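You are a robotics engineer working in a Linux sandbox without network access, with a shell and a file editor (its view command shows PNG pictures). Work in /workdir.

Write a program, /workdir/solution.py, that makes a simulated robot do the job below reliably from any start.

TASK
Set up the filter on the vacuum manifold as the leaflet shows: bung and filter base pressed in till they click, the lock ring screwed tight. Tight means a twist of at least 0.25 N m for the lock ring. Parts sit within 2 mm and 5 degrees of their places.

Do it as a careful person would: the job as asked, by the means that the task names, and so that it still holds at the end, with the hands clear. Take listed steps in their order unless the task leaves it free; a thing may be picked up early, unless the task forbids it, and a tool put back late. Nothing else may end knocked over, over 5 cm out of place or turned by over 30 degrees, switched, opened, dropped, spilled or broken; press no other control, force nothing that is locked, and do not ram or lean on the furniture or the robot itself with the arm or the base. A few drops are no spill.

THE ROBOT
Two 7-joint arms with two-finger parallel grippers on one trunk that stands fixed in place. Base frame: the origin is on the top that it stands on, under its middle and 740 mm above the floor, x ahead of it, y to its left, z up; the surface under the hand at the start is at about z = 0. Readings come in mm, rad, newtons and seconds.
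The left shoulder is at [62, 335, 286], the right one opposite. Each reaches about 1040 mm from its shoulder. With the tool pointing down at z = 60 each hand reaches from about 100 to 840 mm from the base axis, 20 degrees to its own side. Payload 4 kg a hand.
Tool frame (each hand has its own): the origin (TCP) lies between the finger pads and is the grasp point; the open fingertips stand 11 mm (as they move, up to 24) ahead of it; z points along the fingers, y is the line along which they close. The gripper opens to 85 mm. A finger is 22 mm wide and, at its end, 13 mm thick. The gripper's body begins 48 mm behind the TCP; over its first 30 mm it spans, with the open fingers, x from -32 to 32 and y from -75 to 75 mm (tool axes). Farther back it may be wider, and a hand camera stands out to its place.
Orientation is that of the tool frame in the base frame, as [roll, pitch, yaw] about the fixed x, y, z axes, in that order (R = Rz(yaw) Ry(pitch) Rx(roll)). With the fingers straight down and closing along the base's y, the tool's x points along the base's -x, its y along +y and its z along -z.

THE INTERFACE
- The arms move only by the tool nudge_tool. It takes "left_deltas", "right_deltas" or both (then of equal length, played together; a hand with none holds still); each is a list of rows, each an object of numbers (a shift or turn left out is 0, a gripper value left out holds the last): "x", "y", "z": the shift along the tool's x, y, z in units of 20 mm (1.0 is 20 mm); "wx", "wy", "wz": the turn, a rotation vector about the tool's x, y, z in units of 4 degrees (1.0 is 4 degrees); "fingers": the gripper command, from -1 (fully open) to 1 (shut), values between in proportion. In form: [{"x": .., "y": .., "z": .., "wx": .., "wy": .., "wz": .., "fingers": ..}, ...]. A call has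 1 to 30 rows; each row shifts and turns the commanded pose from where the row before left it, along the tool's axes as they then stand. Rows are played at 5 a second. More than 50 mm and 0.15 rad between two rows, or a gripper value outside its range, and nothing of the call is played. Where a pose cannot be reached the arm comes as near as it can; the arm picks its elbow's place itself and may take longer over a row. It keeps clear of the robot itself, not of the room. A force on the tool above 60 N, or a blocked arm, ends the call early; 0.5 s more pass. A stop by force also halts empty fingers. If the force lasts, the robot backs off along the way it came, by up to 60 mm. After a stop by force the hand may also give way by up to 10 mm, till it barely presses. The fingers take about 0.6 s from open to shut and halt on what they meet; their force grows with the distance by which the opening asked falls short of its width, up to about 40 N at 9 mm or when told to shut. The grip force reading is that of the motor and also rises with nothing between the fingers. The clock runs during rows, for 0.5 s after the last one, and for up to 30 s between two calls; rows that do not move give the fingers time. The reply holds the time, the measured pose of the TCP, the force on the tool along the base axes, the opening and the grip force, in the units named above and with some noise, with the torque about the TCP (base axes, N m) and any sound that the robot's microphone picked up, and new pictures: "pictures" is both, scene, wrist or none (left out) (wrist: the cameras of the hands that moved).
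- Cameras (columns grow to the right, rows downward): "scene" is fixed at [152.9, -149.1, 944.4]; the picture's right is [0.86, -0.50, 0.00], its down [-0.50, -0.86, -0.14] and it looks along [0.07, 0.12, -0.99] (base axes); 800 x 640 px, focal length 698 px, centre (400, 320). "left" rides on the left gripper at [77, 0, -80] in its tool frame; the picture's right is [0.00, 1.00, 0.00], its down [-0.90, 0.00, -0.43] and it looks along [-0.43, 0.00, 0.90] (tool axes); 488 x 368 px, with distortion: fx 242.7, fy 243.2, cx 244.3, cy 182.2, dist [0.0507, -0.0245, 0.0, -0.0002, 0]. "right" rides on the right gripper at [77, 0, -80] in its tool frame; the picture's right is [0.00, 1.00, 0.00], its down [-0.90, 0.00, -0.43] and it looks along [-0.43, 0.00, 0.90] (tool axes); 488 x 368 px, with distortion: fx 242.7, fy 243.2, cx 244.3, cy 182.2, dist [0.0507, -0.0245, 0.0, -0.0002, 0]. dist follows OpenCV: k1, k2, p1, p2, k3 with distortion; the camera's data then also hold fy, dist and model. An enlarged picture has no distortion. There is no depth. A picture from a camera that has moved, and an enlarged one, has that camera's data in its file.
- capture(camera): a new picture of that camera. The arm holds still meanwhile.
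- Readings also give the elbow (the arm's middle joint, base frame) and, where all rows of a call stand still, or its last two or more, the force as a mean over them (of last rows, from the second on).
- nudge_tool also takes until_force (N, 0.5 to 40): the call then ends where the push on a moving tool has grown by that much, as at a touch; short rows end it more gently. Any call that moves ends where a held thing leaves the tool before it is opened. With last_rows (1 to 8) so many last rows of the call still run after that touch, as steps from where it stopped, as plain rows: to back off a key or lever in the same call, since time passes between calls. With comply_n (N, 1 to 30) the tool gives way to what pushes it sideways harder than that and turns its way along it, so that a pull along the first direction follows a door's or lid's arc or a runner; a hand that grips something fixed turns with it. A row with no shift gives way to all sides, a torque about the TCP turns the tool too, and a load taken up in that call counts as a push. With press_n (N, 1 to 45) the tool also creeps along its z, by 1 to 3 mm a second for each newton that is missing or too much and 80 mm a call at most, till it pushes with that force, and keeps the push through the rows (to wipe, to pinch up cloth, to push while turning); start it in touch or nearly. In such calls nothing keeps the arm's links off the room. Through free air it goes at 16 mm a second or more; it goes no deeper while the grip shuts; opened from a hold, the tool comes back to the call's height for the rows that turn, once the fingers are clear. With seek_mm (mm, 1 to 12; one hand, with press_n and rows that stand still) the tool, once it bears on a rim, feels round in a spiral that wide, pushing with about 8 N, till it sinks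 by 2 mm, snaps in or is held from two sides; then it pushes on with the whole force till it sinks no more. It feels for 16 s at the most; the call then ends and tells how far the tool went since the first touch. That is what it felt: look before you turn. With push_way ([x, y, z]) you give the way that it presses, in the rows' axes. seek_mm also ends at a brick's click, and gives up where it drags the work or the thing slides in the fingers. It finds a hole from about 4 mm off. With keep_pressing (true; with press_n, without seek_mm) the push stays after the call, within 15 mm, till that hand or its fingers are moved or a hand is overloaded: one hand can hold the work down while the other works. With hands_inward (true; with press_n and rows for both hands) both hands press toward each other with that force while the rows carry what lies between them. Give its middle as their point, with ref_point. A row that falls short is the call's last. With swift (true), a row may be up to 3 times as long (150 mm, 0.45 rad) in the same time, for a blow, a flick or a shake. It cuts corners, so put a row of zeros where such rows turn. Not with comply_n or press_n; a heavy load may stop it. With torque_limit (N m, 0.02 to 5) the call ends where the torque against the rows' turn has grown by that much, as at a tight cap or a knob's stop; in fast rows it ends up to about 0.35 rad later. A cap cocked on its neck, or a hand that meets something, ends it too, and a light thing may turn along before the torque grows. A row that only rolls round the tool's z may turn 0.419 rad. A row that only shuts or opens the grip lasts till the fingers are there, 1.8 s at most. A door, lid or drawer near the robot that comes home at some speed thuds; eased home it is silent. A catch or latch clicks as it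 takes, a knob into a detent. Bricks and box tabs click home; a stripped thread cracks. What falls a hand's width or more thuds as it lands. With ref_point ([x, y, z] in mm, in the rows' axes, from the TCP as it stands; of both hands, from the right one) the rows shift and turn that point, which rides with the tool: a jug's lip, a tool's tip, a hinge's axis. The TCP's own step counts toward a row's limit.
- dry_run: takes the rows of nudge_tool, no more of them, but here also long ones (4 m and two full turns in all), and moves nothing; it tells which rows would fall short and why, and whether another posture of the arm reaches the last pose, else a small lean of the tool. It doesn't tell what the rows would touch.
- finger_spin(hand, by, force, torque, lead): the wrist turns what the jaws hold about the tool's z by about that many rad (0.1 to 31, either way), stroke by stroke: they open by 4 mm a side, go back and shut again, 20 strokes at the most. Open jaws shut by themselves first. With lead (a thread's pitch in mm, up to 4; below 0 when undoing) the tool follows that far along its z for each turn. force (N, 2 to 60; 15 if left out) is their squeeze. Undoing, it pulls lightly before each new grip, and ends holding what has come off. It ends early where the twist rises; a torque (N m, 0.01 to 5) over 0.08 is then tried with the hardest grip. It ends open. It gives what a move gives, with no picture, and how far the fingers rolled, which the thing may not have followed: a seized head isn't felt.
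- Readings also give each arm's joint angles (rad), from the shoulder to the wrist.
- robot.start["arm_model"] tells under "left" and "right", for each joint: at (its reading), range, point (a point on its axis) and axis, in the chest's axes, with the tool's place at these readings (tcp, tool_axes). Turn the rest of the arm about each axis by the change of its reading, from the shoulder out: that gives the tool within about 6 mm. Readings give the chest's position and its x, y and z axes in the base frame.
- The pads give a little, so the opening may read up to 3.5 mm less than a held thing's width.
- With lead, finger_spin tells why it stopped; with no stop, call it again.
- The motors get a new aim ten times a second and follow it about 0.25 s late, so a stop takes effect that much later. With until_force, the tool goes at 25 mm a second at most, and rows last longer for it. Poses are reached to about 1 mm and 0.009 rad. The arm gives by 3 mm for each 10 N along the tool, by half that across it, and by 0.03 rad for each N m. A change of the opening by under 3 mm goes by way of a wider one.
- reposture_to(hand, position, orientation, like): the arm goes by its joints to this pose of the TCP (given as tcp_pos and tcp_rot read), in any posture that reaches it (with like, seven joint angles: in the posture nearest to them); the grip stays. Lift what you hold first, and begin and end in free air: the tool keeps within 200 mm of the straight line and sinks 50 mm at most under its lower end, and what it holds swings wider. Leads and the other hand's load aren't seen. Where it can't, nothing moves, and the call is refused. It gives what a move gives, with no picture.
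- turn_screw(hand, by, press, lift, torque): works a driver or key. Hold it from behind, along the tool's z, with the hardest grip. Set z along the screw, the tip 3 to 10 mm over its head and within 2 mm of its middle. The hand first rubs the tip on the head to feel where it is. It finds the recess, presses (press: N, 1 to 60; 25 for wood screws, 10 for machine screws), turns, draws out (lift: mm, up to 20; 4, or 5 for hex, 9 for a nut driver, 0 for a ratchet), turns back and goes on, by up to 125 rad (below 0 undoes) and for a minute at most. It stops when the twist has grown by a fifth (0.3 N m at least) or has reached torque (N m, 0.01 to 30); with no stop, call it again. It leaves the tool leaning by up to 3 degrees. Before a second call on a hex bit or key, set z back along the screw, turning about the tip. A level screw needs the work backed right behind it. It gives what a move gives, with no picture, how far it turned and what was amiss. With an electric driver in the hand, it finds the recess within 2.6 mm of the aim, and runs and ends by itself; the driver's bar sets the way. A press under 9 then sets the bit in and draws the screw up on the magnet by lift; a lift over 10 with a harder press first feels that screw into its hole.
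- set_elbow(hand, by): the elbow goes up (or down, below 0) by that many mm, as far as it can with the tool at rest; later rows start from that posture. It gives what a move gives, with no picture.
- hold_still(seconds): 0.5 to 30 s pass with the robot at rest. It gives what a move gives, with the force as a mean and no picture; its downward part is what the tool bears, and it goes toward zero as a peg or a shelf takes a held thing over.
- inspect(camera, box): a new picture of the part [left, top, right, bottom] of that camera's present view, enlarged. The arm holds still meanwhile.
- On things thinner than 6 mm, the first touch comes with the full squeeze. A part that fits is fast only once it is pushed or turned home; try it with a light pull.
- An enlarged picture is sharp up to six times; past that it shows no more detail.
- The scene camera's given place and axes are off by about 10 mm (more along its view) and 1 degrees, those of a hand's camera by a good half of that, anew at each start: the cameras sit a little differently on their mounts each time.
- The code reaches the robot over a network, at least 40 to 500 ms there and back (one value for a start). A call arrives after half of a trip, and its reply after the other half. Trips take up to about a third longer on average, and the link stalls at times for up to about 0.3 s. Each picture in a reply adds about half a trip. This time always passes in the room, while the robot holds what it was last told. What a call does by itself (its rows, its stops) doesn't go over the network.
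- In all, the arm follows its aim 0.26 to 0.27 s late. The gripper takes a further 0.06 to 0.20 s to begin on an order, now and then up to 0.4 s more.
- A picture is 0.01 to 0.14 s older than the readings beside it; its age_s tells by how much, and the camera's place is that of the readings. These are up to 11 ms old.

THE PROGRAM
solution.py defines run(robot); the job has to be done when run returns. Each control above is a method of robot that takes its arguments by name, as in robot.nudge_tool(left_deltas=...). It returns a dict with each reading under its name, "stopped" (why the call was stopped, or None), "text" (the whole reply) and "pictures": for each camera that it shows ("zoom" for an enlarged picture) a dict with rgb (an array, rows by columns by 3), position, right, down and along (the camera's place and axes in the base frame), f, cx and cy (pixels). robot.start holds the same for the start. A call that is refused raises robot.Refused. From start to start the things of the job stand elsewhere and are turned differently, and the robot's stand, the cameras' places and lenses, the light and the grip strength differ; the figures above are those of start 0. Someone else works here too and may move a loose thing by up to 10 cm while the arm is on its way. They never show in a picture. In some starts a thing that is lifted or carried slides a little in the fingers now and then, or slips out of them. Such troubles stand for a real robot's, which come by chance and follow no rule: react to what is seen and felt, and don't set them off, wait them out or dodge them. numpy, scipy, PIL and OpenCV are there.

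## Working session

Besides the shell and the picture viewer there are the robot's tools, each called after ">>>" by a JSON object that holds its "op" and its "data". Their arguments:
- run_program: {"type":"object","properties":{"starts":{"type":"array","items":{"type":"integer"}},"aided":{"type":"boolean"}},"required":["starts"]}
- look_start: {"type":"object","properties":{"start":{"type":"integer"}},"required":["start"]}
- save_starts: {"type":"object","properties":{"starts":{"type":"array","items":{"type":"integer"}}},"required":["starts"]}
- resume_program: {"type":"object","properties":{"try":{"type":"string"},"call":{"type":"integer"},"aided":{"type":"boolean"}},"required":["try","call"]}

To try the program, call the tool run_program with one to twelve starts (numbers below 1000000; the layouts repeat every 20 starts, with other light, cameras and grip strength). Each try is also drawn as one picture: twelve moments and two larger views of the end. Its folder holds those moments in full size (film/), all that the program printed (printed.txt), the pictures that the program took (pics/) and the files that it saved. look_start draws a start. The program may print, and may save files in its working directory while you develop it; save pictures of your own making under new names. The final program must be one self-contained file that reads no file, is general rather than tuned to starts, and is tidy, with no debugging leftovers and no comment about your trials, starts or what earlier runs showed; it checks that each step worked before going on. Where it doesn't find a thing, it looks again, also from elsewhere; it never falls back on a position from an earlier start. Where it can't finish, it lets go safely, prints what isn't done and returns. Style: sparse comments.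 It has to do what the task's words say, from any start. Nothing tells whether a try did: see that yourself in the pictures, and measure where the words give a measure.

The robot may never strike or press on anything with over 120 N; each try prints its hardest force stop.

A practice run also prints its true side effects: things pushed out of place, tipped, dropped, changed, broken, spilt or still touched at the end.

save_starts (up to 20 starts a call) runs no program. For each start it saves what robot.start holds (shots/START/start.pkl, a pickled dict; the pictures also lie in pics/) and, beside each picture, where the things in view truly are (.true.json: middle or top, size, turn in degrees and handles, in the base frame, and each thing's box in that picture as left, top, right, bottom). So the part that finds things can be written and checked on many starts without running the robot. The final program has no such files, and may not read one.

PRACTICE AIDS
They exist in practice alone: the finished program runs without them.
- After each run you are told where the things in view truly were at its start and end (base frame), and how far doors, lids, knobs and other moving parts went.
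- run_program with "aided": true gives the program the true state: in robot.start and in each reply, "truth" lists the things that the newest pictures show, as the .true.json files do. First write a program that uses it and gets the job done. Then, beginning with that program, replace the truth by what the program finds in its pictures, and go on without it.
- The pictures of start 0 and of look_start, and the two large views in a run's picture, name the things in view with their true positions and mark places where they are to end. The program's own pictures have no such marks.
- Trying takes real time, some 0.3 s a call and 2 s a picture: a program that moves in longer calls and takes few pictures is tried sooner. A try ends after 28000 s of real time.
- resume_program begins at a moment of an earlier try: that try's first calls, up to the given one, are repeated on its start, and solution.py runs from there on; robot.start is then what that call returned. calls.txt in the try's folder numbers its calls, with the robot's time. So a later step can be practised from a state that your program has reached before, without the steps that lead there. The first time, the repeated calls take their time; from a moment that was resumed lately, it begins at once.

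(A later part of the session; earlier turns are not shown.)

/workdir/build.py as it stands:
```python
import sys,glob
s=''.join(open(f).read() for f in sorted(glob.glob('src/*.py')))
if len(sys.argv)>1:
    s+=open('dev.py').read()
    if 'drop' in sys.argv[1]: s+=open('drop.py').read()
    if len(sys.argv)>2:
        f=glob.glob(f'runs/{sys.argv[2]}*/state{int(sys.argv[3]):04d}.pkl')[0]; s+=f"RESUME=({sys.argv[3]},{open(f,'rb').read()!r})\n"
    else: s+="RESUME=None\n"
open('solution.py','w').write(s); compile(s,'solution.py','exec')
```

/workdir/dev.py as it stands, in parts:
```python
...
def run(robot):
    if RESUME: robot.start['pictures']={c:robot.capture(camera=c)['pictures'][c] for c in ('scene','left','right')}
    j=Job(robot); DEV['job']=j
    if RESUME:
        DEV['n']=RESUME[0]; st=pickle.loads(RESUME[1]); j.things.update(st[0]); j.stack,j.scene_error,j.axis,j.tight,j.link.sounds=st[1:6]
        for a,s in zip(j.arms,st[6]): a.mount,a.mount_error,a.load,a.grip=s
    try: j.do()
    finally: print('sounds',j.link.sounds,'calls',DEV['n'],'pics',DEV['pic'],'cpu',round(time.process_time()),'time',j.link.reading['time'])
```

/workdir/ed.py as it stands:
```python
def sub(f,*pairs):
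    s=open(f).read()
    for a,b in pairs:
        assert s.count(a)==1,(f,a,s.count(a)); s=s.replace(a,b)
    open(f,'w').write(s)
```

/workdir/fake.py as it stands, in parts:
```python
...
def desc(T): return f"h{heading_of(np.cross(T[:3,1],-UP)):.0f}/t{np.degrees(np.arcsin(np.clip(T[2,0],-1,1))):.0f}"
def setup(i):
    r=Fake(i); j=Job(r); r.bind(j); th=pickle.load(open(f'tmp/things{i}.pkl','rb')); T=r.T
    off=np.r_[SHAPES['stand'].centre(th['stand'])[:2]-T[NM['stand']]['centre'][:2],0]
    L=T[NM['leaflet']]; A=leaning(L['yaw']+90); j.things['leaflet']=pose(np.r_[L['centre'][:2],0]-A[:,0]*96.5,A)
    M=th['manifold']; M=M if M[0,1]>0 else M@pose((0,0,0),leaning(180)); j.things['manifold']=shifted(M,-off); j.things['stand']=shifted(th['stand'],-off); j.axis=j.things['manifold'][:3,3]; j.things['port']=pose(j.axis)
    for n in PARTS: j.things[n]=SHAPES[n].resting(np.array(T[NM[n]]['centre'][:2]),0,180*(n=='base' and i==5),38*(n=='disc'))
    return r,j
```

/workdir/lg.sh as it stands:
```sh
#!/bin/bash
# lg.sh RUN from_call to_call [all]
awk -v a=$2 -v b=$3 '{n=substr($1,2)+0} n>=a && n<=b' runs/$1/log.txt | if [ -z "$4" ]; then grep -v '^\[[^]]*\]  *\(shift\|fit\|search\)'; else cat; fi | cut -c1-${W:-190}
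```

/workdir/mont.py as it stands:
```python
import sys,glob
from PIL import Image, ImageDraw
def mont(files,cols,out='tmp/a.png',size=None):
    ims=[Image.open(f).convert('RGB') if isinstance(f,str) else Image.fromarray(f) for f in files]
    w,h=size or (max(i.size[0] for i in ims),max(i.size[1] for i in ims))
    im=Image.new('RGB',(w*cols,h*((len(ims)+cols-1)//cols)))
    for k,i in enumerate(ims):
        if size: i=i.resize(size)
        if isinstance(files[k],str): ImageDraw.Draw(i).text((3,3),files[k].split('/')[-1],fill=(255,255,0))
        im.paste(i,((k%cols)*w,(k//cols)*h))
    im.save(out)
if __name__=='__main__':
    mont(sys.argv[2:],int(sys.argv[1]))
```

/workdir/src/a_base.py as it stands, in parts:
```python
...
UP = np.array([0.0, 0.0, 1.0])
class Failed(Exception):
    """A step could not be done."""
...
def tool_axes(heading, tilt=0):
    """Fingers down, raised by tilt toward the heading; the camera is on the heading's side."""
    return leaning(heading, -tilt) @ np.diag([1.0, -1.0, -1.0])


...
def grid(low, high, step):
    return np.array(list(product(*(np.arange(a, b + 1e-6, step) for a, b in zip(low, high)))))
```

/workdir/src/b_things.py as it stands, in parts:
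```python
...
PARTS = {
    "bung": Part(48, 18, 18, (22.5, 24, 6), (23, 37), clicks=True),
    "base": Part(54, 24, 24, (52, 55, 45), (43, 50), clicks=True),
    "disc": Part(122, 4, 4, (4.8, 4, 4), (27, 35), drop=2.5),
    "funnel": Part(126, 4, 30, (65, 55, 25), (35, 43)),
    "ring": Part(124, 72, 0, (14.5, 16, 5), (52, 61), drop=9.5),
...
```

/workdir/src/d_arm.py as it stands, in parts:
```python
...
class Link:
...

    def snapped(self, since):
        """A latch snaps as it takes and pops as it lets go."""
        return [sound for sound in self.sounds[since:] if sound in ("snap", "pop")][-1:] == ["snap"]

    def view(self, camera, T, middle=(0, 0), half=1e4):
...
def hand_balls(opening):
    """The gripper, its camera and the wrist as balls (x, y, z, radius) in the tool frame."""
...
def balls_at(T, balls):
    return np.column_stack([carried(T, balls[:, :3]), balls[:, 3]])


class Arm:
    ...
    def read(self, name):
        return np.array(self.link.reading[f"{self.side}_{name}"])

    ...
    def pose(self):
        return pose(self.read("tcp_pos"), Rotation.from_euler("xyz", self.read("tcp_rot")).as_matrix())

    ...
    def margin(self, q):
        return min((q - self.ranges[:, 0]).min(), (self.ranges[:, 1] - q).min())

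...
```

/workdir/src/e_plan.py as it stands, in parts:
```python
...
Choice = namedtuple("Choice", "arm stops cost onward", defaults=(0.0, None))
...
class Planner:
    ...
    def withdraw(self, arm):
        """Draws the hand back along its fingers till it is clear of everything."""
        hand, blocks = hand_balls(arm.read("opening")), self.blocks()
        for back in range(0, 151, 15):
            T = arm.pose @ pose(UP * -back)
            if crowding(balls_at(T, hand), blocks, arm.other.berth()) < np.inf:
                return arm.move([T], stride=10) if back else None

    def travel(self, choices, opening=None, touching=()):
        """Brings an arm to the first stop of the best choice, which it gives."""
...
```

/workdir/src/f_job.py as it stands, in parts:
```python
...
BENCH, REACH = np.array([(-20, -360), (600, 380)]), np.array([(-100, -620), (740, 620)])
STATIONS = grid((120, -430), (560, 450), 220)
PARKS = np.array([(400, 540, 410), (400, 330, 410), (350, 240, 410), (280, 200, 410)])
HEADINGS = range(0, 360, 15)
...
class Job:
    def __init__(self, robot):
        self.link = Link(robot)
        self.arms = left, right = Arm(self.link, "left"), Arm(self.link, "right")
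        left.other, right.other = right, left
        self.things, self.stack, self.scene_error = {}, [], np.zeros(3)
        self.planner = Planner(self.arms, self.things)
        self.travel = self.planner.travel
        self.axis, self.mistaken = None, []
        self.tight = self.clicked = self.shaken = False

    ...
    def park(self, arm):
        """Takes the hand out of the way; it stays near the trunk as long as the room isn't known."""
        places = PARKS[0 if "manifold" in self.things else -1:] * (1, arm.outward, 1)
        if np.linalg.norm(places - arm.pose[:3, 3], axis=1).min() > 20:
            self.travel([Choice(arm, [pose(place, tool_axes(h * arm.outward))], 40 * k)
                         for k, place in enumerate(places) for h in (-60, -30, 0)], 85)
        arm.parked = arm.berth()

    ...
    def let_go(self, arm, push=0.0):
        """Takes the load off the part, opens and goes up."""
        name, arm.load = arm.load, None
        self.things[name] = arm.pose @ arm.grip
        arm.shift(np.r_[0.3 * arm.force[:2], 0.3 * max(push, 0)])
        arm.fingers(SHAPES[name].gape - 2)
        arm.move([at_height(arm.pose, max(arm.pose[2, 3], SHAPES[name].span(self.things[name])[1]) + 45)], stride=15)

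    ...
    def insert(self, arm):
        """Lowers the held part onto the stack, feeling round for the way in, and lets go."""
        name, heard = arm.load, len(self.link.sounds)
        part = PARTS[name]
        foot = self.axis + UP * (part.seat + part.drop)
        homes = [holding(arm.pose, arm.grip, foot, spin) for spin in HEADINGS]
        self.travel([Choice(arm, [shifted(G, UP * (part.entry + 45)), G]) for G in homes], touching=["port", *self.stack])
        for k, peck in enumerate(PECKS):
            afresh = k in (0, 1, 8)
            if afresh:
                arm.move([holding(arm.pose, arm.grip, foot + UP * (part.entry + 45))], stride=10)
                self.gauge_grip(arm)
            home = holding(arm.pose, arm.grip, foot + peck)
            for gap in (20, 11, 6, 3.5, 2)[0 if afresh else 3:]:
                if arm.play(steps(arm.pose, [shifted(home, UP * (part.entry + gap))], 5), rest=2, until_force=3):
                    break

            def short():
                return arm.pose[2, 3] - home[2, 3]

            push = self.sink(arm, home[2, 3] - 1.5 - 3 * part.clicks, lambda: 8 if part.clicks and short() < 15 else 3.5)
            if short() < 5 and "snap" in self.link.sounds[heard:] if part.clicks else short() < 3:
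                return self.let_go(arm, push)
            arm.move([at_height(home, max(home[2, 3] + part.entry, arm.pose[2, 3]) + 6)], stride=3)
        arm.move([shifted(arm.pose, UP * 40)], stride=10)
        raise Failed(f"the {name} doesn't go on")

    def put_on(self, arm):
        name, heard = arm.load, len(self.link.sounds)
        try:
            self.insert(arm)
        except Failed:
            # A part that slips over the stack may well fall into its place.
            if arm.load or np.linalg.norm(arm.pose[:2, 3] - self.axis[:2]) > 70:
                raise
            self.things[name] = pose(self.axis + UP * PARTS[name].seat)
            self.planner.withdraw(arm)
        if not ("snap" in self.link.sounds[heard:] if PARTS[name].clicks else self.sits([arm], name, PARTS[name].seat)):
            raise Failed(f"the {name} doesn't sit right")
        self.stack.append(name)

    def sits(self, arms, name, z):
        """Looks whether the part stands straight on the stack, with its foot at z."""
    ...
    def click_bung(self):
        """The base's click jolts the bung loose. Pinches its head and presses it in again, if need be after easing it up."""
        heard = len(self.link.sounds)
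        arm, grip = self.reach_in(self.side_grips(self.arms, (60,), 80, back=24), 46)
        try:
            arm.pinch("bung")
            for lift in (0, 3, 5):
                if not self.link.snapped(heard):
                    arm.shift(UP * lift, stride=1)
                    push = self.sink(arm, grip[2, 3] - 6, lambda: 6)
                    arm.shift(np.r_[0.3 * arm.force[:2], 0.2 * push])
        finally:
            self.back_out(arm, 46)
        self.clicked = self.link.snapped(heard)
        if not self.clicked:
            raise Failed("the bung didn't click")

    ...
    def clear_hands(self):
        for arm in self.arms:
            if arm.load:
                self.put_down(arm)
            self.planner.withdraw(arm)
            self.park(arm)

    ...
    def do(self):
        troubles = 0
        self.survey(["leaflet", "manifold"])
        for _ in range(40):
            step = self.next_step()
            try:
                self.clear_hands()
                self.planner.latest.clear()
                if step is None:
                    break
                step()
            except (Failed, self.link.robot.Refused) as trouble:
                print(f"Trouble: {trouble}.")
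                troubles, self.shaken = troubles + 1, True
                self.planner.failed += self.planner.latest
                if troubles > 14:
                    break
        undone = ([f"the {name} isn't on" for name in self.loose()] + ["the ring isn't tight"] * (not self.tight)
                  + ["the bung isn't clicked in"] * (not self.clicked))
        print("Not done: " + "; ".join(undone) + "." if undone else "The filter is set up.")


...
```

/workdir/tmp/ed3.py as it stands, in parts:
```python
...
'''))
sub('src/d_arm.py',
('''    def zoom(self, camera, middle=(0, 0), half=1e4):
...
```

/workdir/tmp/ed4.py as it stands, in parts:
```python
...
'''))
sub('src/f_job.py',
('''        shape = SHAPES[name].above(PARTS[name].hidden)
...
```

```bash
cd /workdir && cat tv.py fake.py t23.py; ls runs/046_start107 | head -20
```

```text
import pickle,json,glob,time,sys
exec(''.join(open(f).read() for f in sorted(glob.glob('src/*.py'))))
from mont import mont
np.set_printoptions(precision=2,suppress=True,linewidth=200)
NM={'bung':'rubber bung','base':'filter base','disc':'sintered filter disc','funnel':'filter funnel','ring':'lock ring','stand':'filter parts stand','leaflet':'filter leaflet'}
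def draw(v,rgb,items,k=1):
    im=cv2.resize(np.ascontiguousarray(rgb),None,fx=k,fy=k,interpolation=cv2.INTER_CUBIC)
    for n,T in items:
        if T is None: continue
        for u in v.project((SHAPES[n] if isinstance(n,str) else n).outline(T,v.eye)[0]): cv2.circle(im,tuple(np.rint((u+.5)*k-.5).astype(int).tolist()),1 if k>1 else 0,(255,0,255),-1)
    return im
def loadpic(f):
    d=json.load(open(f.replace('.png','.json'))); d['rgb']=cv2.imread(f)[...,::-1]; return d
def start(i):
    st=pickle.load(open(f'shots/{i}/start.pkl','rb')); T={}
    for f in glob.glob(f'shots/{i}/pics/*.true.json'):
        for t in json.load(open(f))['things']: T[t['name']]=t
    return st,T
_TH={}
def _th(f): return cv2.resize(cv2.imread(f),(40,32),interpolation=cv2.INTER_AREA).astype(np.float32)
def saved(run,pat):
    for f in sorted(glob.glob(f'runs/{run}*/v*_{pat}.pkl')):
        d=f.rsplit('/',1)[0]; n=int(f.rsplit('/',1)[1][1:5]); cam,Ts,truth,arms=pickle.load(open(f,'rb'))
        if d not in _TH: g=glob.glob(f'{d}/pics/*_zoom.png'); _TH[d]=g,np.array([_th(x) for x in g])
        g,th=_TH[d]; k=np.abs(th-_th(f[:-3]+'jpg')).mean((1,2,3)).argmin()
        yield n,loadpic(g[k]),cam,Ts,truth,arms
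class R:
    class Refused(Exception): pass
def job(i):
    r=R(); r.start=start(i%20)[0]; return Job(r)
def cast_for(run,cam,arms):
    c='scene' if cam[2,3]>800 else ('left','right')[int(np.argmin([np.linalg.norm(a[0][:3,3]-cam[:3,3]) for a in arms]))]
    if run.startswith('044'): run='039_start54'
    return c,cast_of(loadpic(f'runs/{run}/pics/000_{c}.png'))
OLD={}; exec(''.join(open(f).read() for f in sorted(glob.glob('tmp/src_044/*.py'))),OLD)
from tv import *
class Fake:
    """kinematics only"""
    class Refused(Exception): pass
    def __init__(s,i): s.start,s.T=start(i); s.r=dict(s.start); s.cmd={}
    def bind(s,j): s.arms={a.side:a for a in j.arms}; s.cmd={k:a.pose for k,a in s.arms.items()}
    def set(s,h,T,q):
        s.cmd[h]=T; s.r.update({h+'_tcp_pos':T[:3,3],h+'_tcp_rot':Rotation.from_matrix(T[:3,:3]).as_euler('xyz'),h+'_joint angles':q})
    def nudge_tool(s,**k):
        h='left' if 'left_deltas' in k else 'right'; a=s.arms[h]; T=s.cmd[h]; q=np.array(s.r[h+'_joint angles'])
        for r in k[h+'_deltas']:
            T=T@pose([20*r.get(x,0) for x in 'xyz'],turn([np.radians(4*r.get('w'+x,0)) for x in 'xyz'])); q=a.solve(q,T)
            if a.margin(q)<0: print('  LIMIT',h,q)
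            if 'fingers' in r: s.r[h+'_opening']=max((1-r['fingers'])*42.5,s.width)
        s.set(h,T,q); return dict(s.r,text='',stopped=None)
    width=0
    def reposture_to(s,hand,position,orientation,like):
        s.set(hand,pose(position,Rotation.from_euler('xyz',orientation).as_matrix()),np.array(like)); return dict(s.r,text='',stopped=None)
def desc(T): return f"h{heading_of(np.cross(T[:3,1],-UP)):.0f}/t{np.degrees(np.arcsin(np.clip(T[2,0],-1,1))):.0f}"
def setup(i):
    r=Fake(i); j=Job(r); r.bind(j); th=pickle.load(open(f'tmp/things{i}.pkl','rb')); T=r.T
    off=np.r_[SHAPES['stand'].centre(th['stand'])[:2]-T[NM['stand']]['centre'][:2],0]
    L=T[NM['leaflet']]; A=leaning(L['yaw']+90); j.things['leaflet']=pose(np.r_[L['centre'][:2],0]-A[:,0]*96.5,A)
    M=th['manifold']; M=M if M[0,1]>0 else M@pose((0,0,0),leaning(180)); j.things['manifold']=shifted(M,-off); j.things['stand']=shifted(th['stand'],-off); j.axis=j.things['manifold'][:3,3]; j.things['port']=pose(j.axis)
    for n in PARTS: j.things[n]=SHAPES[n].resting(np.array(T[NM[n]]['centre'][:2]),0,180*(n=='base' and i==5),38*(n=='disc'))
    return r,j
from fake import *
# flips: take -> put down -> take -> insert, kinematics only
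def cycle(i,name,spot=None,tilt=None,head=0,floor=0):
    r,j=setup(i); t=time.time()
    for a in j.arms: j.park(a)
    for n in PARTS:
        if n==name: break
        j.things[n]=pose(j.axis+UP*PARTS[n].seat); j.stack.append(n)
    if spot is None: spot=SHAPES[name].centre(j.things[name])[:2]
    else: spot=np.array(spot,float) if len(spot)==2 else carried(j.things['manifold'],np.array(spot,float))[:2]
    j.things[name]=SHAPES[name].resting(spot,head,tilt,floor)
    j.gauge_grip=lambda arm:None; j.sink=lambda *a:0
    M=np.linalg.inv(j.things['manifold']); out=f'{i} {name} {carried(M,np.r_[spot,0])[:2].round()} t{tilt} h{head}: '
    soft=[b.placed(j.things['manifold']) for b in SURROUNDINGS]
    def gap(arm):
        B=arm.balls(arm.read('joint angles'),hand_balls(60),arm.pose); return min((b.gaps(B[:,:3])-B[:,3]).min() for b in soft)
    try:
        for _ in range(4):
            T=j.things[name]; r.width=0
            arm,stops,c,_=j.travel(j.grips(name,T,j.arms),2*SHAPES[name].radius+14,j.touching(name)); arm.move(stops[1:]); out+=f'| {arm.side[0]} grip {desc(stops[1])} c{c:.0f} g{gap(arm):.0f} '
            held=np.linalg.inv(arm.pose)@T; arm.load,arm.width=name,0; arm.grip=pose(held[:3,3]*(1,0,1),turn([0,np.arctan2(held[0,2],held[2,2]),0])); arm.move([shifted(arm.pose,UP*55)])
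            tl=tilt_of(arm.pose@arm.grip)
            if tl<45 or (tl<135 and name=='base' and points_down(holding(arm.pose,arm.grip,j.axis))):
                p=PARTS[name]; homes=[holding(arm.pose,arm.grip,j.axis+UP*(p.seat+p.drop),s) for s in HEADINGS]
                ch=j.travel([Choice(arm,[shifted(G,UP*(p.entry+45)),G]) for G in homes],touching=['port',*j.stack]); arm.move(ch.stops[1:]); out+=f'on {desc(ch.stops[1])} g{gap(arm):.0f} m{arm.margin(arm.read("joint angles")):.2f}'; break
            j.put_down(arm); T=j.things[name]; c=SHAPES[name].centre(T); tl=tilt_of(T)
            j.things[name]=SHAPES[name].resting(c[:2],heading_of(T[:3,2]),min(SHAPES[name].tilts,key=lambda x:abs(x-tl)),0)
            out+=f'down {carried(M,c)[:2].round()} t{tl:.0f} '; j.planner.withdraw(arm); j.park(arm)
    except Failed as e:
        import traceback; out+='FAILED '+' '.join(f'{f.name}:{f.lineno}' for f in traceback.extract_tb(e.__traceback__))+str([(a.pose[:3,3].round(),desc(a.pose),a.read('joint angles')) for a in j.arms])
    print(out,f'{time.time()-t:.0f}s',flush=True)
if __name__=='__main__':
    for c in eval(sys.argv[1]): cycle(*c)
calls.txt
film
film.png
log.txt
pics
printed.txt
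solution.py
state0001.pkl
state0032.pkl
state0049.pkl
state0081.pkl
state0096.pkl
state0381.pkl
state0687.pkl
state0978.pkl
state1272.pkl
state1575.pkl
state1870.pkl
state2157.pkl
state2464.pkl
```

```bash
cd /workdir && W=200 ./lg.sh 046_start107 96 140 all | head -110; echo ------; W=200 ./lg.sh 046_start111 100 112 all | head -40
```

```text
[96 361s cpu206]   fingers right 59 -> 58.9 0.1 at [350.8  69.5 195.6] F [ 0.08 -0.14  0.12] 0.0s
[96 361s cpu206] DROPPED base row 7 hand [350.8  69.5 195.6] from axis [ 0.79 -0.42]
[96 361s cpu206] FAILED in put_on the base doesn't sit right
[96 361s cpu206] === step; stack ['bung'] ['snap']
[96 361s cpu208]   plan right [ 400. -540.  410.] h0 t0 way [410] from q [ 0.6   0.6  -0.56  1.5   0.34  1.13 -1.49] 1.4s
[98 368s cpu209]    fit stand 0.75 [ 328.6 -133.1   -0. ] moved [ 0.01 -0.   -0.  ] tilt 0.0 ([331.0, -135.0, 19.0], 0)
[98 368s cpu209]    fit base 0.66 [349.06  69.17  90.  ] moved [-0.95 -0.74  0.  ] tilt 0.0 ([350.0, 70.0, 90.0], 0)
[98 368s cpu212]    search base 0.43 [255.21 184.89  36.  ] tilt 180 2.6s ([350.0, 70.0, 90.0], 0)
[98 368s cpu213]    search base 0.40 [377.02  68.93  42.  ] tilt 180 1.8s ([350.0, 70.0, 90.0], 0)
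[98 368s cpu215]    search base 0.28 [ 280.33 -117.14   66.  ] tilt 0 1.6s ([350.0, 70.0, 90.0], 0)
[98 368s cpu216]    search base 0.66 [349.06  69.18  90.  ] tilt 0 1.4s ([350.0, 70.0, 90.0], 0)
[98 368s cpu218]    search base 0.65 [342.41  69.83 114.  ] tilt 0 1.5s ([350.0, 70.0, 90.0], 0)
[98 368s cpu218]    fit disc 0.77 [ 293.67 -128.77   42.  ] moved [-0.02  0.02  0.  ] tilt 0.0 ([297.0, -131.0, 42.0], 0)
[98 368s cpu218]    fit funnel 0.66 [259.27 187.43  42.5 ] moved [ 2.57  0.05 -0.  ] tilt 0.0 ([257.0, 187.0, 43.0], 0)
[98 368s cpu218]    fit ring 0.81 [461.   -56.94  10.5 ] moved [-0.01 -0.01 -0.  ] tilt 0.0 ([463.0, -56.0, 11.0], 0)
[98 368s cpu218]   noticed ['stand', 'base', 'disc', 'funnel', 'ring']
[98 368s cpu218] take base
[98 368s cpu223]   plan left [349.  69. 174.] h-45 t0 way [174] from q [ 0.27  0.32  1.2   1.32 -0.3   1.69  0.88] 4.4s
[98 368s cpu225]   plan left [349.  69. 256.] h-45 t0 way [256] from q [ 0.27  0.32  1.2   1.32 -0.3   1.69  0.88] 1.7s
[100 389s cpu225]    fit base 0.69 [349.96  69.41  90.  ] moved [0.89 0.24 0.  ] tilt 0.0 ([350.0, 70.0, 90.0], 0)
[100 389s cpu227]    search base 0.51 [228.27 219.67  36.  ] tilt 180 2.1s ([350.0, 70.0, 90.0], 0)
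[100 389s cpu229]    search base 0.32 [321.6   96.31  42.  ] tilt 180 1.7s ([350.0, 70.0, 90.0], 0)
[100 389s cpu230]    search base 0.70 [349.94  69.42  90.  ] tilt 0 1.4s ([350.0, 70.0, 90.0], 0)
[100 389s cpu232]    search base 0.34 [359.69  63.34 114.  ] tilt 0 1.4s ([350.0, 70.0, 90.0], 0)
[100 389s cpu232]    fit funnel 0.68 [255.83 187.57  42.5 ] moved [-3.44  0.14 -0.  ] tilt 0.0 ([257.0, 187.0, 43.0], 0)
[100 389s cpu232]   noticed ['base', 'funnel']
[100 389s cpu235]   plan left [350.  69. 174.] h-45 t-0 way [174] from q [ 1.27  0.28  0.7   1.76 -0.2   1.18  0.27] 2.4s
[102 400s cpu235]    fit base 0.82 [349.87  69.57  90.  ] moved [-0.07  0.16  0.  ] tilt 0.0 ([350.0, 70.0, 90.0], 0)
[102 400s cpu235]    fit freely base 0.73 [349.91  69.51  90.12] moved [ 0.04 -0.06  0.12] tilt 0.1 ([350.0, 70.0, 90.0], 0)
[107 409s cpu235]    ! ['heard: snap, pop']
[107 409s cpu235]   fingers left 0 -> 46.8 36.3 at [350.2  69.6 126.9] F [-0.61  0.7   1.84] 0.0s
[109 412s cpu235] put_on left
[109 412s cpu237]   plan left [350.  70. 196.] h-45 t0 way [196] from q [ 1.22  0.33  0.65  1.85 -0.23  1.03  0.3 ] 1.4s
[112 416s cpu237]    fit base 0.71 [349.81  69.69 158.7 ] moved [ 0.05 -0.08  0.  ] tilt 0.0 ([350.0, 70.0, 159.0], 0)
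[112 416s cpu237]    fit base 0.72 [349.81  69.7  158.69] moved [ 0.05 -0.07  1.99] tilt 0.0 ([350.0, 70.0, 159.0], 0)
[112 416s cpu237]    fit base 0.37 [349.76  69.76 155.05] moved [ 0.   -0.01  0.35] tilt 0.1 ([350.0, 70.0, 159.0], 0)
[112 416s cpu237]    fit base 0.37 [350.05  69.5  153.07] moved [ 0.29 -0.27  0.36] tilt 0.2 ([350.0, 70.0, 159.0], 0)
[112 416s cpu237]    fit base 0.32 [349.8   69.69 151.15] moved [ 0.04 -0.08  0.45] tilt 0.0 ([350.0, 70.0, 159.0], 0)
[112 416s cpu238]    fit base 0.34 [349.83  69.64 148.48] moved [ 0.07 -0.13 -0.22] tilt 0.2 ([350.0, 70.0, 159.0], 0)
[112 416s cpu238]    fit base 0.33 [349.69  69.78 147.93] moved [-0.07  0.01  1.23] tilt 0.1 ([350.0, 70.0, 159.0], 0)
[112 416s cpu238]   gauge base foot [-0.58  0.   72.9 ] -> [-0.52  0.02 72.91] turned 0.0
[118 428s cpu238]      shift [  0.   0. -12.] -> [349.6  69.7 140.6] [ 0.3  -0.08 -1.03] 
[119 432s cpu238]      shift [  0.  -0. -12.] -> [350.1  69.3 129.2] [ 0.22 -0.15 -0.9 ] 
[120 433s cpu238]    ! ["stopped in row 5 (left hand): the force on the tool changed by as much as was asked; the commanded pose now lies on the row's line, as far along as th"]
[120 433s cpu238]      shift [ 0.   -0.   -3.29] -> [350.2  69.4 128.2] [ 0.6 -1.4  0.5] STOP
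[121 434s cpu238]      shift [ 0.21 -0.36 -0.7 ] -> [350.2  69.4 128.2] [-0.02  0.    0.38] 
[122 436s cpu238]      shift [ 0.  -0.  -0.7] -> [350.3  69.4 127.7] [-0.24  0.33  2.17] 
[123 437s cpu238]      shift [ 0.   0.  -0.7] -> [350.1  69.4 126.8] [-0.32  0.14  1.41] 
[124 439s cpu238]      shift [-0.   0.  -0.7] -> [350.1  69.4 126.8] [-0.74  0.28  2.72] 
[125 440s cpu238]      shift [-0.   0.  -0.7] -> [350.1  69.4 126.8] [-0.57  0.33  5.09] 
[126 441s cpu238]      shift [-0.   0.  -0.7] -> [350.2  69.4 126.8] [-1.33  1.06  7.45] 
[126 441s cpu238]   sink push 8.4 at [350.2  69.4 126.8] over 4.4 F [-1.33  1.06  7.45] foot-axis [ 0.11 -0.39 53.89] 0.1s
[129 447s cpu238]    fit base 0.74 [349.82  69.72 159.18] moved [-0.01  0.   -0.01] tilt 0.1 ([350.0, 70.0, 159.0], 0)
[129 447s cpu238]    fit base 0.73 [349.81  69.73 159.16] moved [-0.02  0.01  1.97] tilt 0.1 ([350.0, 70.0, 159.0], 0)
[129 447s cpu238]    fit base 0.39 [349.81  69.76 155.46] moved [-0.02  0.04  0.27] tilt 0.1 ([350.0, 70.0, 159.0], 0)
[129 447s cpu239]    fit base 0.38 [350.03  69.53 153.48] moved [ 0.2  -0.19  0.29] tilt 0.1 ([350.0, 70.0, 159.0], 0)
[129 447s cpu239]    fit base 0.34 [349.8   69.7  151.54] moved [-0.03 -0.02  0.35] tilt 0.1 ([350.0, 70.0, 159.0], 0)
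[129 447s cpu239]    fit base 0.32 [349.83  69.67 148.75] moved [-0.   -0.05 -0.44] tilt 0.0 ([350.0, 70.0, 159.0], 0)
[129 447s cpu239]    fit base 0.33 [349.73  69.78 148.37] moved [-0.1   0.07  1.18] tilt 0.1 ([350.0, 70.0, 159.0], 0)
[129 447s cpu239]   gauge base foot [-0.52  0.02 72.91] -> [-0.52  0.02 72.92] turned 0.0
[135 458s cpu239]      shift [  0.   0. -12.] -> [350.4  69.2 140.7] [-0.1   0.41 -1.04] 
[136 462s cpu239]      shift [ -0.   0. -12.] -> [350.4  69.4 128.8] [-0.13  0.01 -1.39] 
[137 463s cpu239]    ! ["stopped in row 3 (left hand): the force on the tool changed by as much as was asked; the commanded pose now lies on the row's line, as far along as th"]
[137 463s cpu239]      shift [-0.   -0.   -2.88] -> [350.7  69.6 128.1] [-1.6 -0.2 -0.4] STOP
[138 465s cpu239]      shift [-0.4  -0.06 -0.7 ] -> [350.7  69.6 128.1] [-0.48  0.23  0.43] 
[139 466s cpu239]      shift [-0.   0.  -0.7] -> [350.7  69.6 127.6] [-0.02  0.2   2.1 ] 
[140 467s cpu239]      shift [-0.   0.  -0.7] -> [350.5  69.4 126.8] [-0.5   0.04  3.04] 
------
[101 360s cpu203]    fit base 0.73 [350.2  -29.95  90.  ] moved [-0.16 -0.23  0.  ] tilt 0.0 ([350.0, -30.0, 90.0], 0)
[101 360s cpu204]    fit freely base 0.67 [350.62 -29.92  90.85] moved [0.42 0.04 0.85] tilt 0.2 ([350.0, -30.0, 90.0], 0)
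[106 369s cpu204]    ! ['heard: snap']
[106 369s cpu204]   fingers left 0 -> 46.9 41.9 at [350.3 -30.2 126. ] F [-0.41  0.26  0.32] 0.0s
[107 370s cpu204]    ! ['heard: pop']
[108 372s cpu204] put_on left
[108 372s cpu205]   plan left [350. -30. 195.] h0 t0 way [195] from q [ 0.8   0.46 -0.14  1.59  0.07  1.1  -0.95] 1.6s
[111 376s cpu206]    fit base 0.62 [350.27 -30.82 159.39] moved [0.57 0.02 0.79] tilt 0.2 ([350.0, -31.0, 159.0], 0)
[111 376s cpu206]    fit base 0.61 [350.25 -30.83 159.36] moved [0.55 0.02 2.76] tilt 0.2 ([350.0, -31.0, 159.0], 0)
[111 376s cpu206]    fit base 0.31 [349.27 -30.86 153.66] moved [-0.43 -0.02 -0.94] tilt 0.4 ([350.0, -31.0, 159.0], 0)
[111 376s cpu206]    fit base 0.30 [350.26 -30.82 153.55] moved [0.56 0.02 0.95] tilt 0.4 ([350.0, -31.0, 159.0], 0)
[111 376s cpu206]    fit base 0.26 [349.86 -30.91 151.31] moved [ 0.16 -0.07  0.71] tilt 0.1 ([350.0, -31.0, 159.0], 0)
[111 376s cpu206]    fit base 0.25 [349.46 -30.85 148.26] moved [-0.24 -0.01 -0.34] tilt 0.2 ([350.0, -31.0, 159.0], 0)
[111 376s cpu206]    fit base 0.23 [349.75 -30.79 147.7 ] moved [0.05 0.05 1.1 ] tilt 0.2 ([350.0, -31.0, 159.0], 0)
[111 376s cpu206]   gauge base foot [-0.24 -0.   72.  ] -> [ 0.21 -0.02 71.21] turned 0.2
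```

```bash
cd /workdir && cp -r src tmp/src_046 && cat > tmp/ed5.py <<'EOF'
from ed import sub
sub('src/f_job.py',
("STATIONS = grid((120, -430), (560, 450), 220)", "STATIONS = np.vstack([grid((250, -440), (470, 440), 220), (140, 0)])"),
("        self.axis, self.mistaken = None, []\n", "        self.axis, self.mistaken, self.heard = None, [], 0\n"),
('''        """Lowers the held part onto the stack, feeling round for the way in, and lets go."""
        name, heard = arm.load, len(self.link.sounds)
        part = PARTS[name]
''','''        """Lowers the held part onto the stack, feeling round for the way in, and lets go."""
        part, presses = PARTS[arm.load], 0
'''),
('''            if short() < 5 and "snap" in self.link.sounds[heard:] if part.clicks else short() < 3:
                return self.let_go(arm, push)
''','''            presses += short() < (5 if part.clicks else 3)
            # The microphone can miss a click.
            if presses > (2 if part.clicks and not self.link.latch_sounds(self.heard) else 0):
                return self.let_go(arm, push)
'''),
('''        raise Failed(f"the {name} doesn't go on")

    def put_on(self, arm):
        name, heard = arm.load, len(self.link.sounds)
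        try:
            self.insert(arm)
        except Failed:
            # A part that slips over the stack may well fall into its place.
            if arm.load or np.linalg.norm(arm.pose[:2, 3] - self.axis[:2]) > 70:
                raise
            self.things[name] = pose(self.axis + UP * PARTS[name].seat)
            self.planner.withdraw(arm)
        if not ("snap" in self.link.sounds[heard:] if PARTS[name].clicks else self.sits([arm], name, PARTS[name].seat)):
            raise Failed(f"the {name} doesn't sit right")
        self.stack.append(name)
''','''        raise Failed(f"the {arm.load} doesn't go on")

    def put_on(self, arm):
        name, part = arm.load, PARTS[arm.load]
        try:
            self.insert(arm)
        except Failed:
            # A part that slips over the stack may well fall into its place.
            if arm.load or np.linalg.norm(arm.pose[:2, 3] - self.axis[:2]) > 70:
                raise
            self.things[name] = pose(self.axis + UP * part.seat)
            if part.clicks:
                raise
            self.planner.withdraw(arm)
        if not (part.clicks and self.link.latch_sounds(self.heard) or self.sits([arm], name, part.seat)):
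            raise Failed(f"the {name} doesn't sit right")
        self.stack.append(name)
        self.heard = len(self.link.sounds)
'''),
('''                if not self.link.snapped(heard):
''','''                if self.link.latch_sounds(heard)[-1:] != ["snap"]:
'''),
('''        self.clicked = self.link.snapped(heard)
''','''        self.clicked = self.link.latch_sounds(heard)[-1:] == ["snap"]
'''),
('''        troubles = 0
''','''        troubles = []
'''),
('''                troubles, self.shaken = troubles + 1, True
                self.planner.failed += self.planner.latest
                if troubles > 14:
                    break
''','''                troubles.append(str(trouble))
                self.planner.failed += self.planner.latest
                self.shaken = True
                if len(troubles) > 14 or troubles.count(str(trouble)) > 4:
                    break
        with suppress(Failed, self.link.robot.Refused):
            self.clear_hands()
'''),
)
sub('src/d_arm.py',
('''    def snapped(self, since):
        """A latch snaps as it takes and pops as it lets go."""
        return [sound for sound in self.sounds[since:] if sound in ("snap", "pop")][-1:] == ["snap"]
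''','''    def latch_sounds(self, since):
        """A latch snaps as it takes and pops as it lets go."""
        return [sound for sound in self.sounds[since:] if sound in ("snap", "pop")]
'''))
EOF
PYTHONPATH=. python3 tmp/ed5.py && cat > t39.py <<'EOF'
from fake import *
for i in (0,5,11):
    r,j=setup(i)
    for a in j.arms: j.park(a)
    for s in STATIONS:
        arm=j.arms[int(s[1]<0)]; j.park(arm.other)
        try:
            c=j.travel([Choice(arm,[pose((*s,290),tool_axes(h))]) for h in HEADINGS[::2]],85); q=arm.read('joint angles')
            B=balls_at(arm.pose,hand_balls(85)); print(i,s,desc(arm.pose),'margin %.2f'%arm.margin(q),'to shoulder %.0f'%(np.linalg.norm(B[:,:3]-arm.points[1],axis=1)-B[:,3]).min(),q)
        except NoWay: print(i,s,'no way')
EOF
OMP_NUM_THREADS=1 python3 t39.py; grep -h "didn't get there" -B3 runs/046_start10[0134]/log.txt | cut -c1-250 | head -24
```

```text
0 [ 250. -440.] h-30/t-0 margin 0.43 to shoulder 186 [ 1.38  0.4   2.38  2.1  -0.28  1.34  0.59]
0 [ 250. -220.] h-30/t0 margin 0.43 to shoulder 155 [ 1.39 -0.28  0.66  2.1   0.18  1.27 -1.33]
0 [250.   0.] h-120/t-0 margin 0.78 to shoulder 321 [ 0.57  0.25 -0.6   1.68  0.15  1.26  0.89]
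0 [250. 220.] h-60/t0 margin 0.46 to shoulder 189 [ 0.19 -0.19 -0.27  2.07 -0.05  1.25  0.62]
0 [250. 440.] h0/t0 margin 0.44 to shoulder 183 [-0.25 -0.2   0.23  2.09  0.05  1.25  0.45]
0 [ 470. -440.] h0/t0 margin 0.73 to shoulder 377 [ 0.23  0.33  0.69  1.58 -0.22  1.31  0.49]
0 [ 470. -220.] h30/t-0 margin 0.75 to shoulder 375 [ 0.61  0.31  0.48  1.57 -0.15  1.29  0.41]
0 [470.   0.] h-60/t0 margin 0.62 to shoulder 482 [ 0.56  0.55 -0.21  1.18  0.11  1.42  0.29]
0 [470. 220.] h-30/t0 margin 0.76 to shoulder 379 [ 0.22  0.3  -0.05  1.56  0.01  1.28  0.25]
0 [470. 440.] h-0/t-0 margin 0.76 to shoulder 377 [-0.13  0.29  0.18  1.57 -0.06  1.29  0.32]
0 [140.   0.] h-90/t0 margin 0.74 to shoulder 303 [ 0.74  0.15 -0.68  1.79  0.1   1.24  0.13]
5 [ 250. -440.] no way
5 [ 250. -220.] h90/t0 margin 0.44 to shoulder 160 [ 0.85 -0.2   0.26  2.09  0.06  1.25  0.96]
5 [250.   0.] h-60/t0 margin 0.77 to shoulder 342 [ 0.4   0.3  -0.84  1.67  0.23  1.27 -0.24]
5 [250. 220.] h-0/t0 margin 0.46 to shoulder 189 [-0.08 -0.2  -0.47  2.07 -0.1   1.26 -0.35]
5 [250. 440.] h60/t0 margin 0.45 to shoulder 184 [-0.5  -0.19  0.02  2.08  0.    1.25 -0.52]
5 [ 470. -440.] no way
5 [ 470. -220.] no way
5 [470.   0.] h-60/t-0 margin 0.61 to shoulder 484 [ 0.45  0.58 -0.42  1.17  0.23  1.44  0.21]
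5 [470. 220.] h-30/t-0 margin 0.75 to shoulder 382 [ 0.05  0.31 -0.29  1.55  0.09  1.29  0.18]
5 [470. 440.] h-0/t0 margin 0.76 to shoulder 380 [-0.31  0.3  -0.06  1.56  0.02  1.28  0.25]
5 [140.   0.] h-90/t0 margin 0.74 to shoulder 304 [ 0.55  0.19 -0.92  1.79  0.16  1.24  0.06]
11 [ 250. -440.] h60/t0 margin 0.45 to shoulder 148 [-0.77 -0.19 -0.19  2.08 -0.04  1.25  1.64]
11 [ 250. -220.] h120/t-0 margin 0.47 to shoulder 153 [-0.35 -0.24 -0.66  2.06 -0.15  1.27  1.84]
11 [250.   0.] h-90/t-0 margin 0.63 to shoulder 347 [-1.2  -0.5  -1.72  1.67 -0.5   1.42  1.12]
11 [250. 220.] h-30/t0 margin 0.47 to shoulder 192 [-0.99 -0.47 -0.93  2.06 -0.38  1.39  0.71]
11 [250. 440.] h0/t0 margin 0.46 to shoulder 188 [-1.25 -0.22 -0.56  2.07 -0.12  1.26  0.74]
11 [ 470. -440.] h90/t0 margin 0.75 to shoulder 353 [-0.53  0.32 -0.36  1.55  0.12  1.29  1.72]
11 [ 470. -220.] h120/t0 margin 0.74 to shoulder 355 [-0.15  0.35 -0.57  1.55  0.19  1.3   1.65]
11 [470.   0.] h-90/t-0 margin 0.52 to shoulder 473 [ 0.23  0.7  -0.94  1.16  0.55  1.52  0.51]
11 [470. 220.] h-60/t0 margin 0.70 to shoulder 376 [-0.36  0.44 -0.92  1.54  0.36  1.34  0.45]
11 [470. 440.] h-0/t0 margin 0.74 to shoulder 381 [-0.72  0.37 -0.64  1.54  0.22  1.31  0.05]
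11 [140.   0.] h-30/t0 margin 0.70 to shoulder 292 [-0.77 -0.38 -1.67  1.78 -0.39  1.34 -0.29]
[560 3088s cpu2613]   plan right [ 350. -240.  410.] h60 t0 way [410] from q [ 0.38 -0.48 -0.34  2.21 -0.16  1.39  0.91] 0.4s
[561 3101s cpu2615]   plan left [120. 230. 290.] h-150 t0 way [290] from q [ 0.18  0.28  1.03  1.31 -0.24  1.68  1.33] 1.9s
[562 3107s cpu2615]    ! ["left hand out of reach, approached as far as the arm can: row 18 (row 18: the arm would meet the robot's body; short by 19.0 mm and 0.087 rad)"]
[562 3107s cpu2615] FAILED in take the left hand didn't get there
--
[408 1782s cpu802]   plan left [400. 540. 410.] h-60 t0 way [410] from q [-0.47  0.03 -0.06  1.89  0.01  1.23  2.51] 0.8s
[409 1787s cpu804]   plan right [ 120. -430.  290.] h60 t0 way [290] from q [-0.16 -0.16 -0.55  1.65 -0.07  1.63  0.14] 1.6s
[410 1793s cpu804]    ! ["right hand out of reach, approached as far as the arm can: row 10 (row 10: the arm would meet the robot's body; short by 17.0 mm and 0.035 rad)"]
[410 1793s cpu804] FAILED in take the right hand didn't get there
--
[427 1878s cpu846]   plan right [ 280. -200.  410.] h60 t0 way [410] from q [ 0.01 -0.55 -0.5   2.2  -0.26  1.44  1.68] 0.4s
[428 1882s cpu848]   plan left [120. 230. 290.] h30 t0 way [290] from q [-0.96  0.45 -2.09  1.64  0.39  1.73 -1.11] 1.7s
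[429 1886s cpu848]    ! ["left hand out of reach, approached as far as the arm can: row 7 (row 7: the arm would meet the robot's body; short by 14.0 mm and 0.035 rad)"]
[429 1886s cpu848] FAILED in take the left hand didn't get there
```

```bash
cd /workdir && cat > tmp/ed6.py <<'EOF'
from ed import sub
sub('src/f_job.py',
('''            presses += short() < (5 if part.clicks else 3)
            # The microphone can miss a click.
            if presses > (2 if part.clicks and not self.link.latch_sounds(self.heard) else 0):
                return self.let_go(arm, push)
''','''            if short() < (5 if part.clicks else 3):
                presses += 1
                # The microphone can miss a click.
                if not part.clicks or self.link.latch_sounds(self.heard) or presses > 2:
                    return self.let_go(arm, push)
'''))
sub('dev.py',("j.stack,j.scene_error,j.axis,j.tight,j.link.sounds=st[1:6]","j.stack,j.scene_error,j.axis,j.tight,j.link.sounds=st[1:6]; j.heard=len(j.link.sounds); j.shaken=True"))
EOF
PYTHONPATH=. python3 tmp/ed6.py && python3 build.py dev
```

```text
(no output)
```

>>> {"op": "run_program", "data": {"starts": [85,78,89,76]}}

```text
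start 85: the program ran to its end; ended at 1655 s after 333 calls; force stops 0; side effects: none; picture: runs/047_start85/film.png
truly, at the start (base frame, mm): sintered filter disc middle [171.0, -26.0, 42.0], turned -106.0 degrees; filter funnel middle [152.0, 163.0, 43.0], turned 57.0 degrees; rubber bung middle [425.0, 283.0, 15.0], turned 164.0 degrees; filter base middle [302.0, -65.0, 36.0], turned -156.0 degrees; lock ring middle [286.0, 227.0, 11.0], turned 170.0 degrees; filter leaflet middle [462.0, -98.0, 133.0], turned -140.0 degrees; black vial cap middle [513.0, 463.0, 7.0], turned -135.0 degrees; test vial middle [555.0, 421.0, 31.0], turned -135.0 degrees; black vial cap middle [562.0, 513.0, 7.0], turned -135.0 degrees; test vial middle [605.0, 470.0, 31.0], turned -135.0 degrees; black vial cap middle [463.0, 414.0, 7.0], turned -135.0 degrees; test vial middle [506.0, 371.0, 31.0], turned -135.0 degrees; filter parts stand middle [204.0, -36.0, 19.0], turned -106.0 degrees; clear case cover middle [627.0, 313.0, 52.0], turned -135.0 degrees; test kit case middle [771.0, 559.0, 16.0], turned -135.0 degrees
truly, at the end (base frame, mm): sintered filter disc middle [297.0, 85.0, 126.0], turned -76.0 degrees; filter funnel middle [95.0, 227.0, 22.0], turned 39.0 degrees; rubber bung middle [297.0, 85.0, 63.0], turned 164.0 degrees; filter base middle [297.0, 85.0, 90.0], turned -61.0 degrees; lock ring middle [286.0, 227.0, 11.0], turned 170.0 degrees; filter leaflet middle [462.0, -98.0, 133.0], turned -140.0 degrees
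Trouble: the funnel slipped out of the fingers.
Trouble: the funnel can't be reached.
Trouble: the funnel can't be reached.
Trouble: the funnel is nowhere to be seen.
Trouble: the funnel can't be reached.
Trouble: the funnel is nowhere to be seen.
Trouble: the funnel can't be reached.
Trouble: the funnel is nowhere to be seen.
Trouble: the left hand didn't get there.
Trouble: the left hand didn't get there.
Trouble: the funnel can't be reached.
Not done: the funnel isn't on; the ring isn't on; the ring isn't tight; the bung isn't clicked in.
sounds ['snap', 'snap', 'pop'] calls 333 pics 92 cpu 1337 time 1655.3

start 78: the program ran to its end; ended at 1097 s after 430 calls; force stops 0; side effects: none; picture: runs/047_start78/film.png
truly, at the start (base frame, mm): sintered filter disc middle [392.0, -142.0, 42.0], turned -64.0 degrees; filter funnel middle [323.0, 218.0, 43.0], turned -116.0 degrees; rubber bung middle [192.0, 190.0, 15.0], turned -56.0 degrees; filter base middle [209.0, 4.0, 36.0], turned -103.0 degrees; lock ring middle [236.0, -156.0, 11.0], turned -36.0 degrees; filter parts stand middle [423.0, -127.0, 19.0], turned -64.0 degrees; filter leaflet middle [615.0, 5.0, 133.0], turned -88.0 degrees; clear case cover middle [422.0, 465.0, 52.0], turned -90.0 degrees; test vial middle [295.0, 420.0, 31.0], turned -90.0 degrees; black vial cap middle [235.0, 420.0, 7.0], turned -90.0 degrees; test vial middle [295.0, 490.0, 31.0], turned -90.0 degrees
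truly, at the end (base frame, mm): sintered filter disc middle [350.0, 70.0, 126.0], turned -65.0 degrees; filter funnel middle [350.0, 71.0, 169.0], turned -118.0 degrees; rubber bung middle [350.0, 70.0, 63.0], turned -112.0 degrees; filter base middle [350.0, 70.0, 90.0], turned -74.0 degrees; lock ring middle [350.0, 70.0, 126.0], turned -17.0 degrees; clear case cover middle [422.0, 465.0, 52.0], turned -90.0 degrees; test vial middle [295.0, 560.0, 31.0], turned -90.0 degrees; test vial middle [295.0, 490.0, 31.0], turned -90.0 degrees; test vial middle [295.0, 420.0, 31.0], turned -90.0 degrees; black vial cap middle [235.0, 560.0, 7.0], turned -90.0 degrees; black vial cap middle [235.0, 490.0, 7.0], turned -90.0 degrees; kit leaflet middle [634.0, 740.0, 133.0], turned -90.0 degrees; test kit case middle [350.0, 740.0, 16.0], turned -90.0 degrees
Trouble: the bung isn't where it seemed to be.
The filter is set up.
sounds ['snap', 'snap', 'pop', 'snap'] calls 430 pics 42 cpu 189 time 1097.0

start 89: the program ran to its end; ended at 1133 s after 404 calls; force stops 0; side effects: none; picture: runs/047_start89/film.png
truly, at the start (base frame, mm): sintered filter disc middle [250.0, -189.0, 42.0], turned -91.0 degrees; filter funnel middle [336.0, 193.0, 43.0], turned -136.0 degrees; rubber bung middle [251.0, 93.0, 15.0], turned -174.0 degrees; filter base middle [405.0, -132.0, 36.0], turned -23.0 degrees; lock ring middle [200.0, -28.0, 11.0], turned 100.0 degrees; clear case cover middle [422.0, 365.0, 52.0], turned -90.0 degrees; test vial middle [295.0, 320.0, 31.0], turned -90.0 degrees; filter leaflet middle [563.0, -111.0, 133.0], turned -91.0 degrees; test vial middle [295.0, 390.0, 31.0], turned -90.0 degrees; black vial cap middle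 [235.0, 320.0, 7.0], turned -90.0 degrees; filter parts stand middle [285.0, -190.0, 19.0], turned -91.0 degrees; black vial cap middle [235.0, 390.0, 7.0], turned -90.0 degrees; test vial middle [295.0, 460.0, 31.0], turned -90.0 degrees; black vial cap middle [235.0, 460.0, 7.0], turned -90.0 degrees
truly, at the end (base frame, mm): sintered filter disc middle [351.0, -30.0, 126.0], turned -77.0 degrees; filter funnel middle [351.0, -30.0, 169.0], turned -152.0 degrees; rubber bung middle [350.0, -30.0, 63.0], turned 125.0 degrees; filter base middle [350.0, -30.0, 90.0], turned -8.0 degrees; lock ring middle [350.0, -30.0, 126.0], turned 107.0 degrees; clear case cover middle [422.0, 365.0, 52.0], turned -90.0 degrees; test vial middle [295.0, 460.0, 31.0], turned -90.0 degrees; test kit case middle [350.0, 640.0, 16.0], turned -90.0 degrees; kit leaflet middle [634.0, 640.0, 133.0], turned -90.0 degrees; test vial middle [295.0, 390.0, 31.0], turned -90.0 degrees; black vial cap middle [235.0, 460.0, 7.0], turned -90.0 degrees
The filter is set up.
sounds ['snap', 'snap', 'pop', 'snap'] calls 404 pics 39 cpu 162 time 1132.3

start 76: the program ran to its end; ended at 1139 s after 430 calls; force stops 0; side effects: none; picture: runs/047_start76/film.png
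truly, at the start (base frame, mm): sintered filter disc middle [312.0, -151.0, 42.0], turned -64.0 degrees; filter funnel middle [344.0, 217.0, 43.0], turned -66.0 degrees; rubber bung middle [208.0, 183.0, 15.0], turned -78.0 degrees; filter base middle [246.0, 10.0, 36.0], turned -27.0 degrees; lock ring middle [428.0, 13.0, 11.0], turned 68.0 degrees; filter leaflet middle [588.0, 73.0, 133.0], turned -91.0 degrees; clear case cover middle [422.0, 465.0, 52.0], turned -90.0 degrees; test vial middle [295.0, 420.0, 31.0], turned -90.0 degrees; filter parts stand middle [343.0, -136.0, 19.0], turned -64.0 degrees; test vial middle [295.0, 490.0, 31.0], turned -90.0 degrees; black vial cap middle [235.0, 420.0, 7.0], turned -90.0 degrees; black vial cap middle [235.0, 490.0, 7.0], turned -90.0 degrees; test vial middle [295.0, 560.0, 31.0], turned -90.0 degrees
truly, at the end (base frame, mm): sintered filter disc middle [351.0, 70.0, 126.0], turned -33.0 degrees; filter funnel middle [350.0, 70.0, 169.0], turned -81.0 degrees; rubber bung middle [350.0, 70.0, 63.0], turned -73.0 degrees; filter base middle [350.0, 70.0, 90.0], turned -22.0 degrees; lock ring middle [350.0, 70.0, 126.0], turned 60.0 degrees; clear case cover middle [422.0, 465.0, 52.0], turned -90.0 degrees; test vial middle [295.0, 560.0, 31.0], turned -90.0 degrees; test vial middle [295.0, 490.0, 31.0], turned -90.0 degrees; test vial middle [295.0, 420.0, 31.0], turned -90.0 degrees; black vial cap middle [235.0, 560.0, 7.0], turned -90.0 degrees; black vial cap middle [235.0, 490.0, 7.0], turned -90.0 degrees; kit leaflet middle [634.0, 740.0, 133.0], turned -90.0 degrees; test kit case middle [350.0, 740.0, 16.0], turned -90.0 degrees; black vial cap middle [235.0, 420.0, 7.0], turned -90.0 degrees
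Trouble: the base isn't where it seemed to be.
The filter is set up.
sounds ['snap', 'snap', 'pop', 'snap'] calls 430 pics 42 cpu 211 time 1138.8
```

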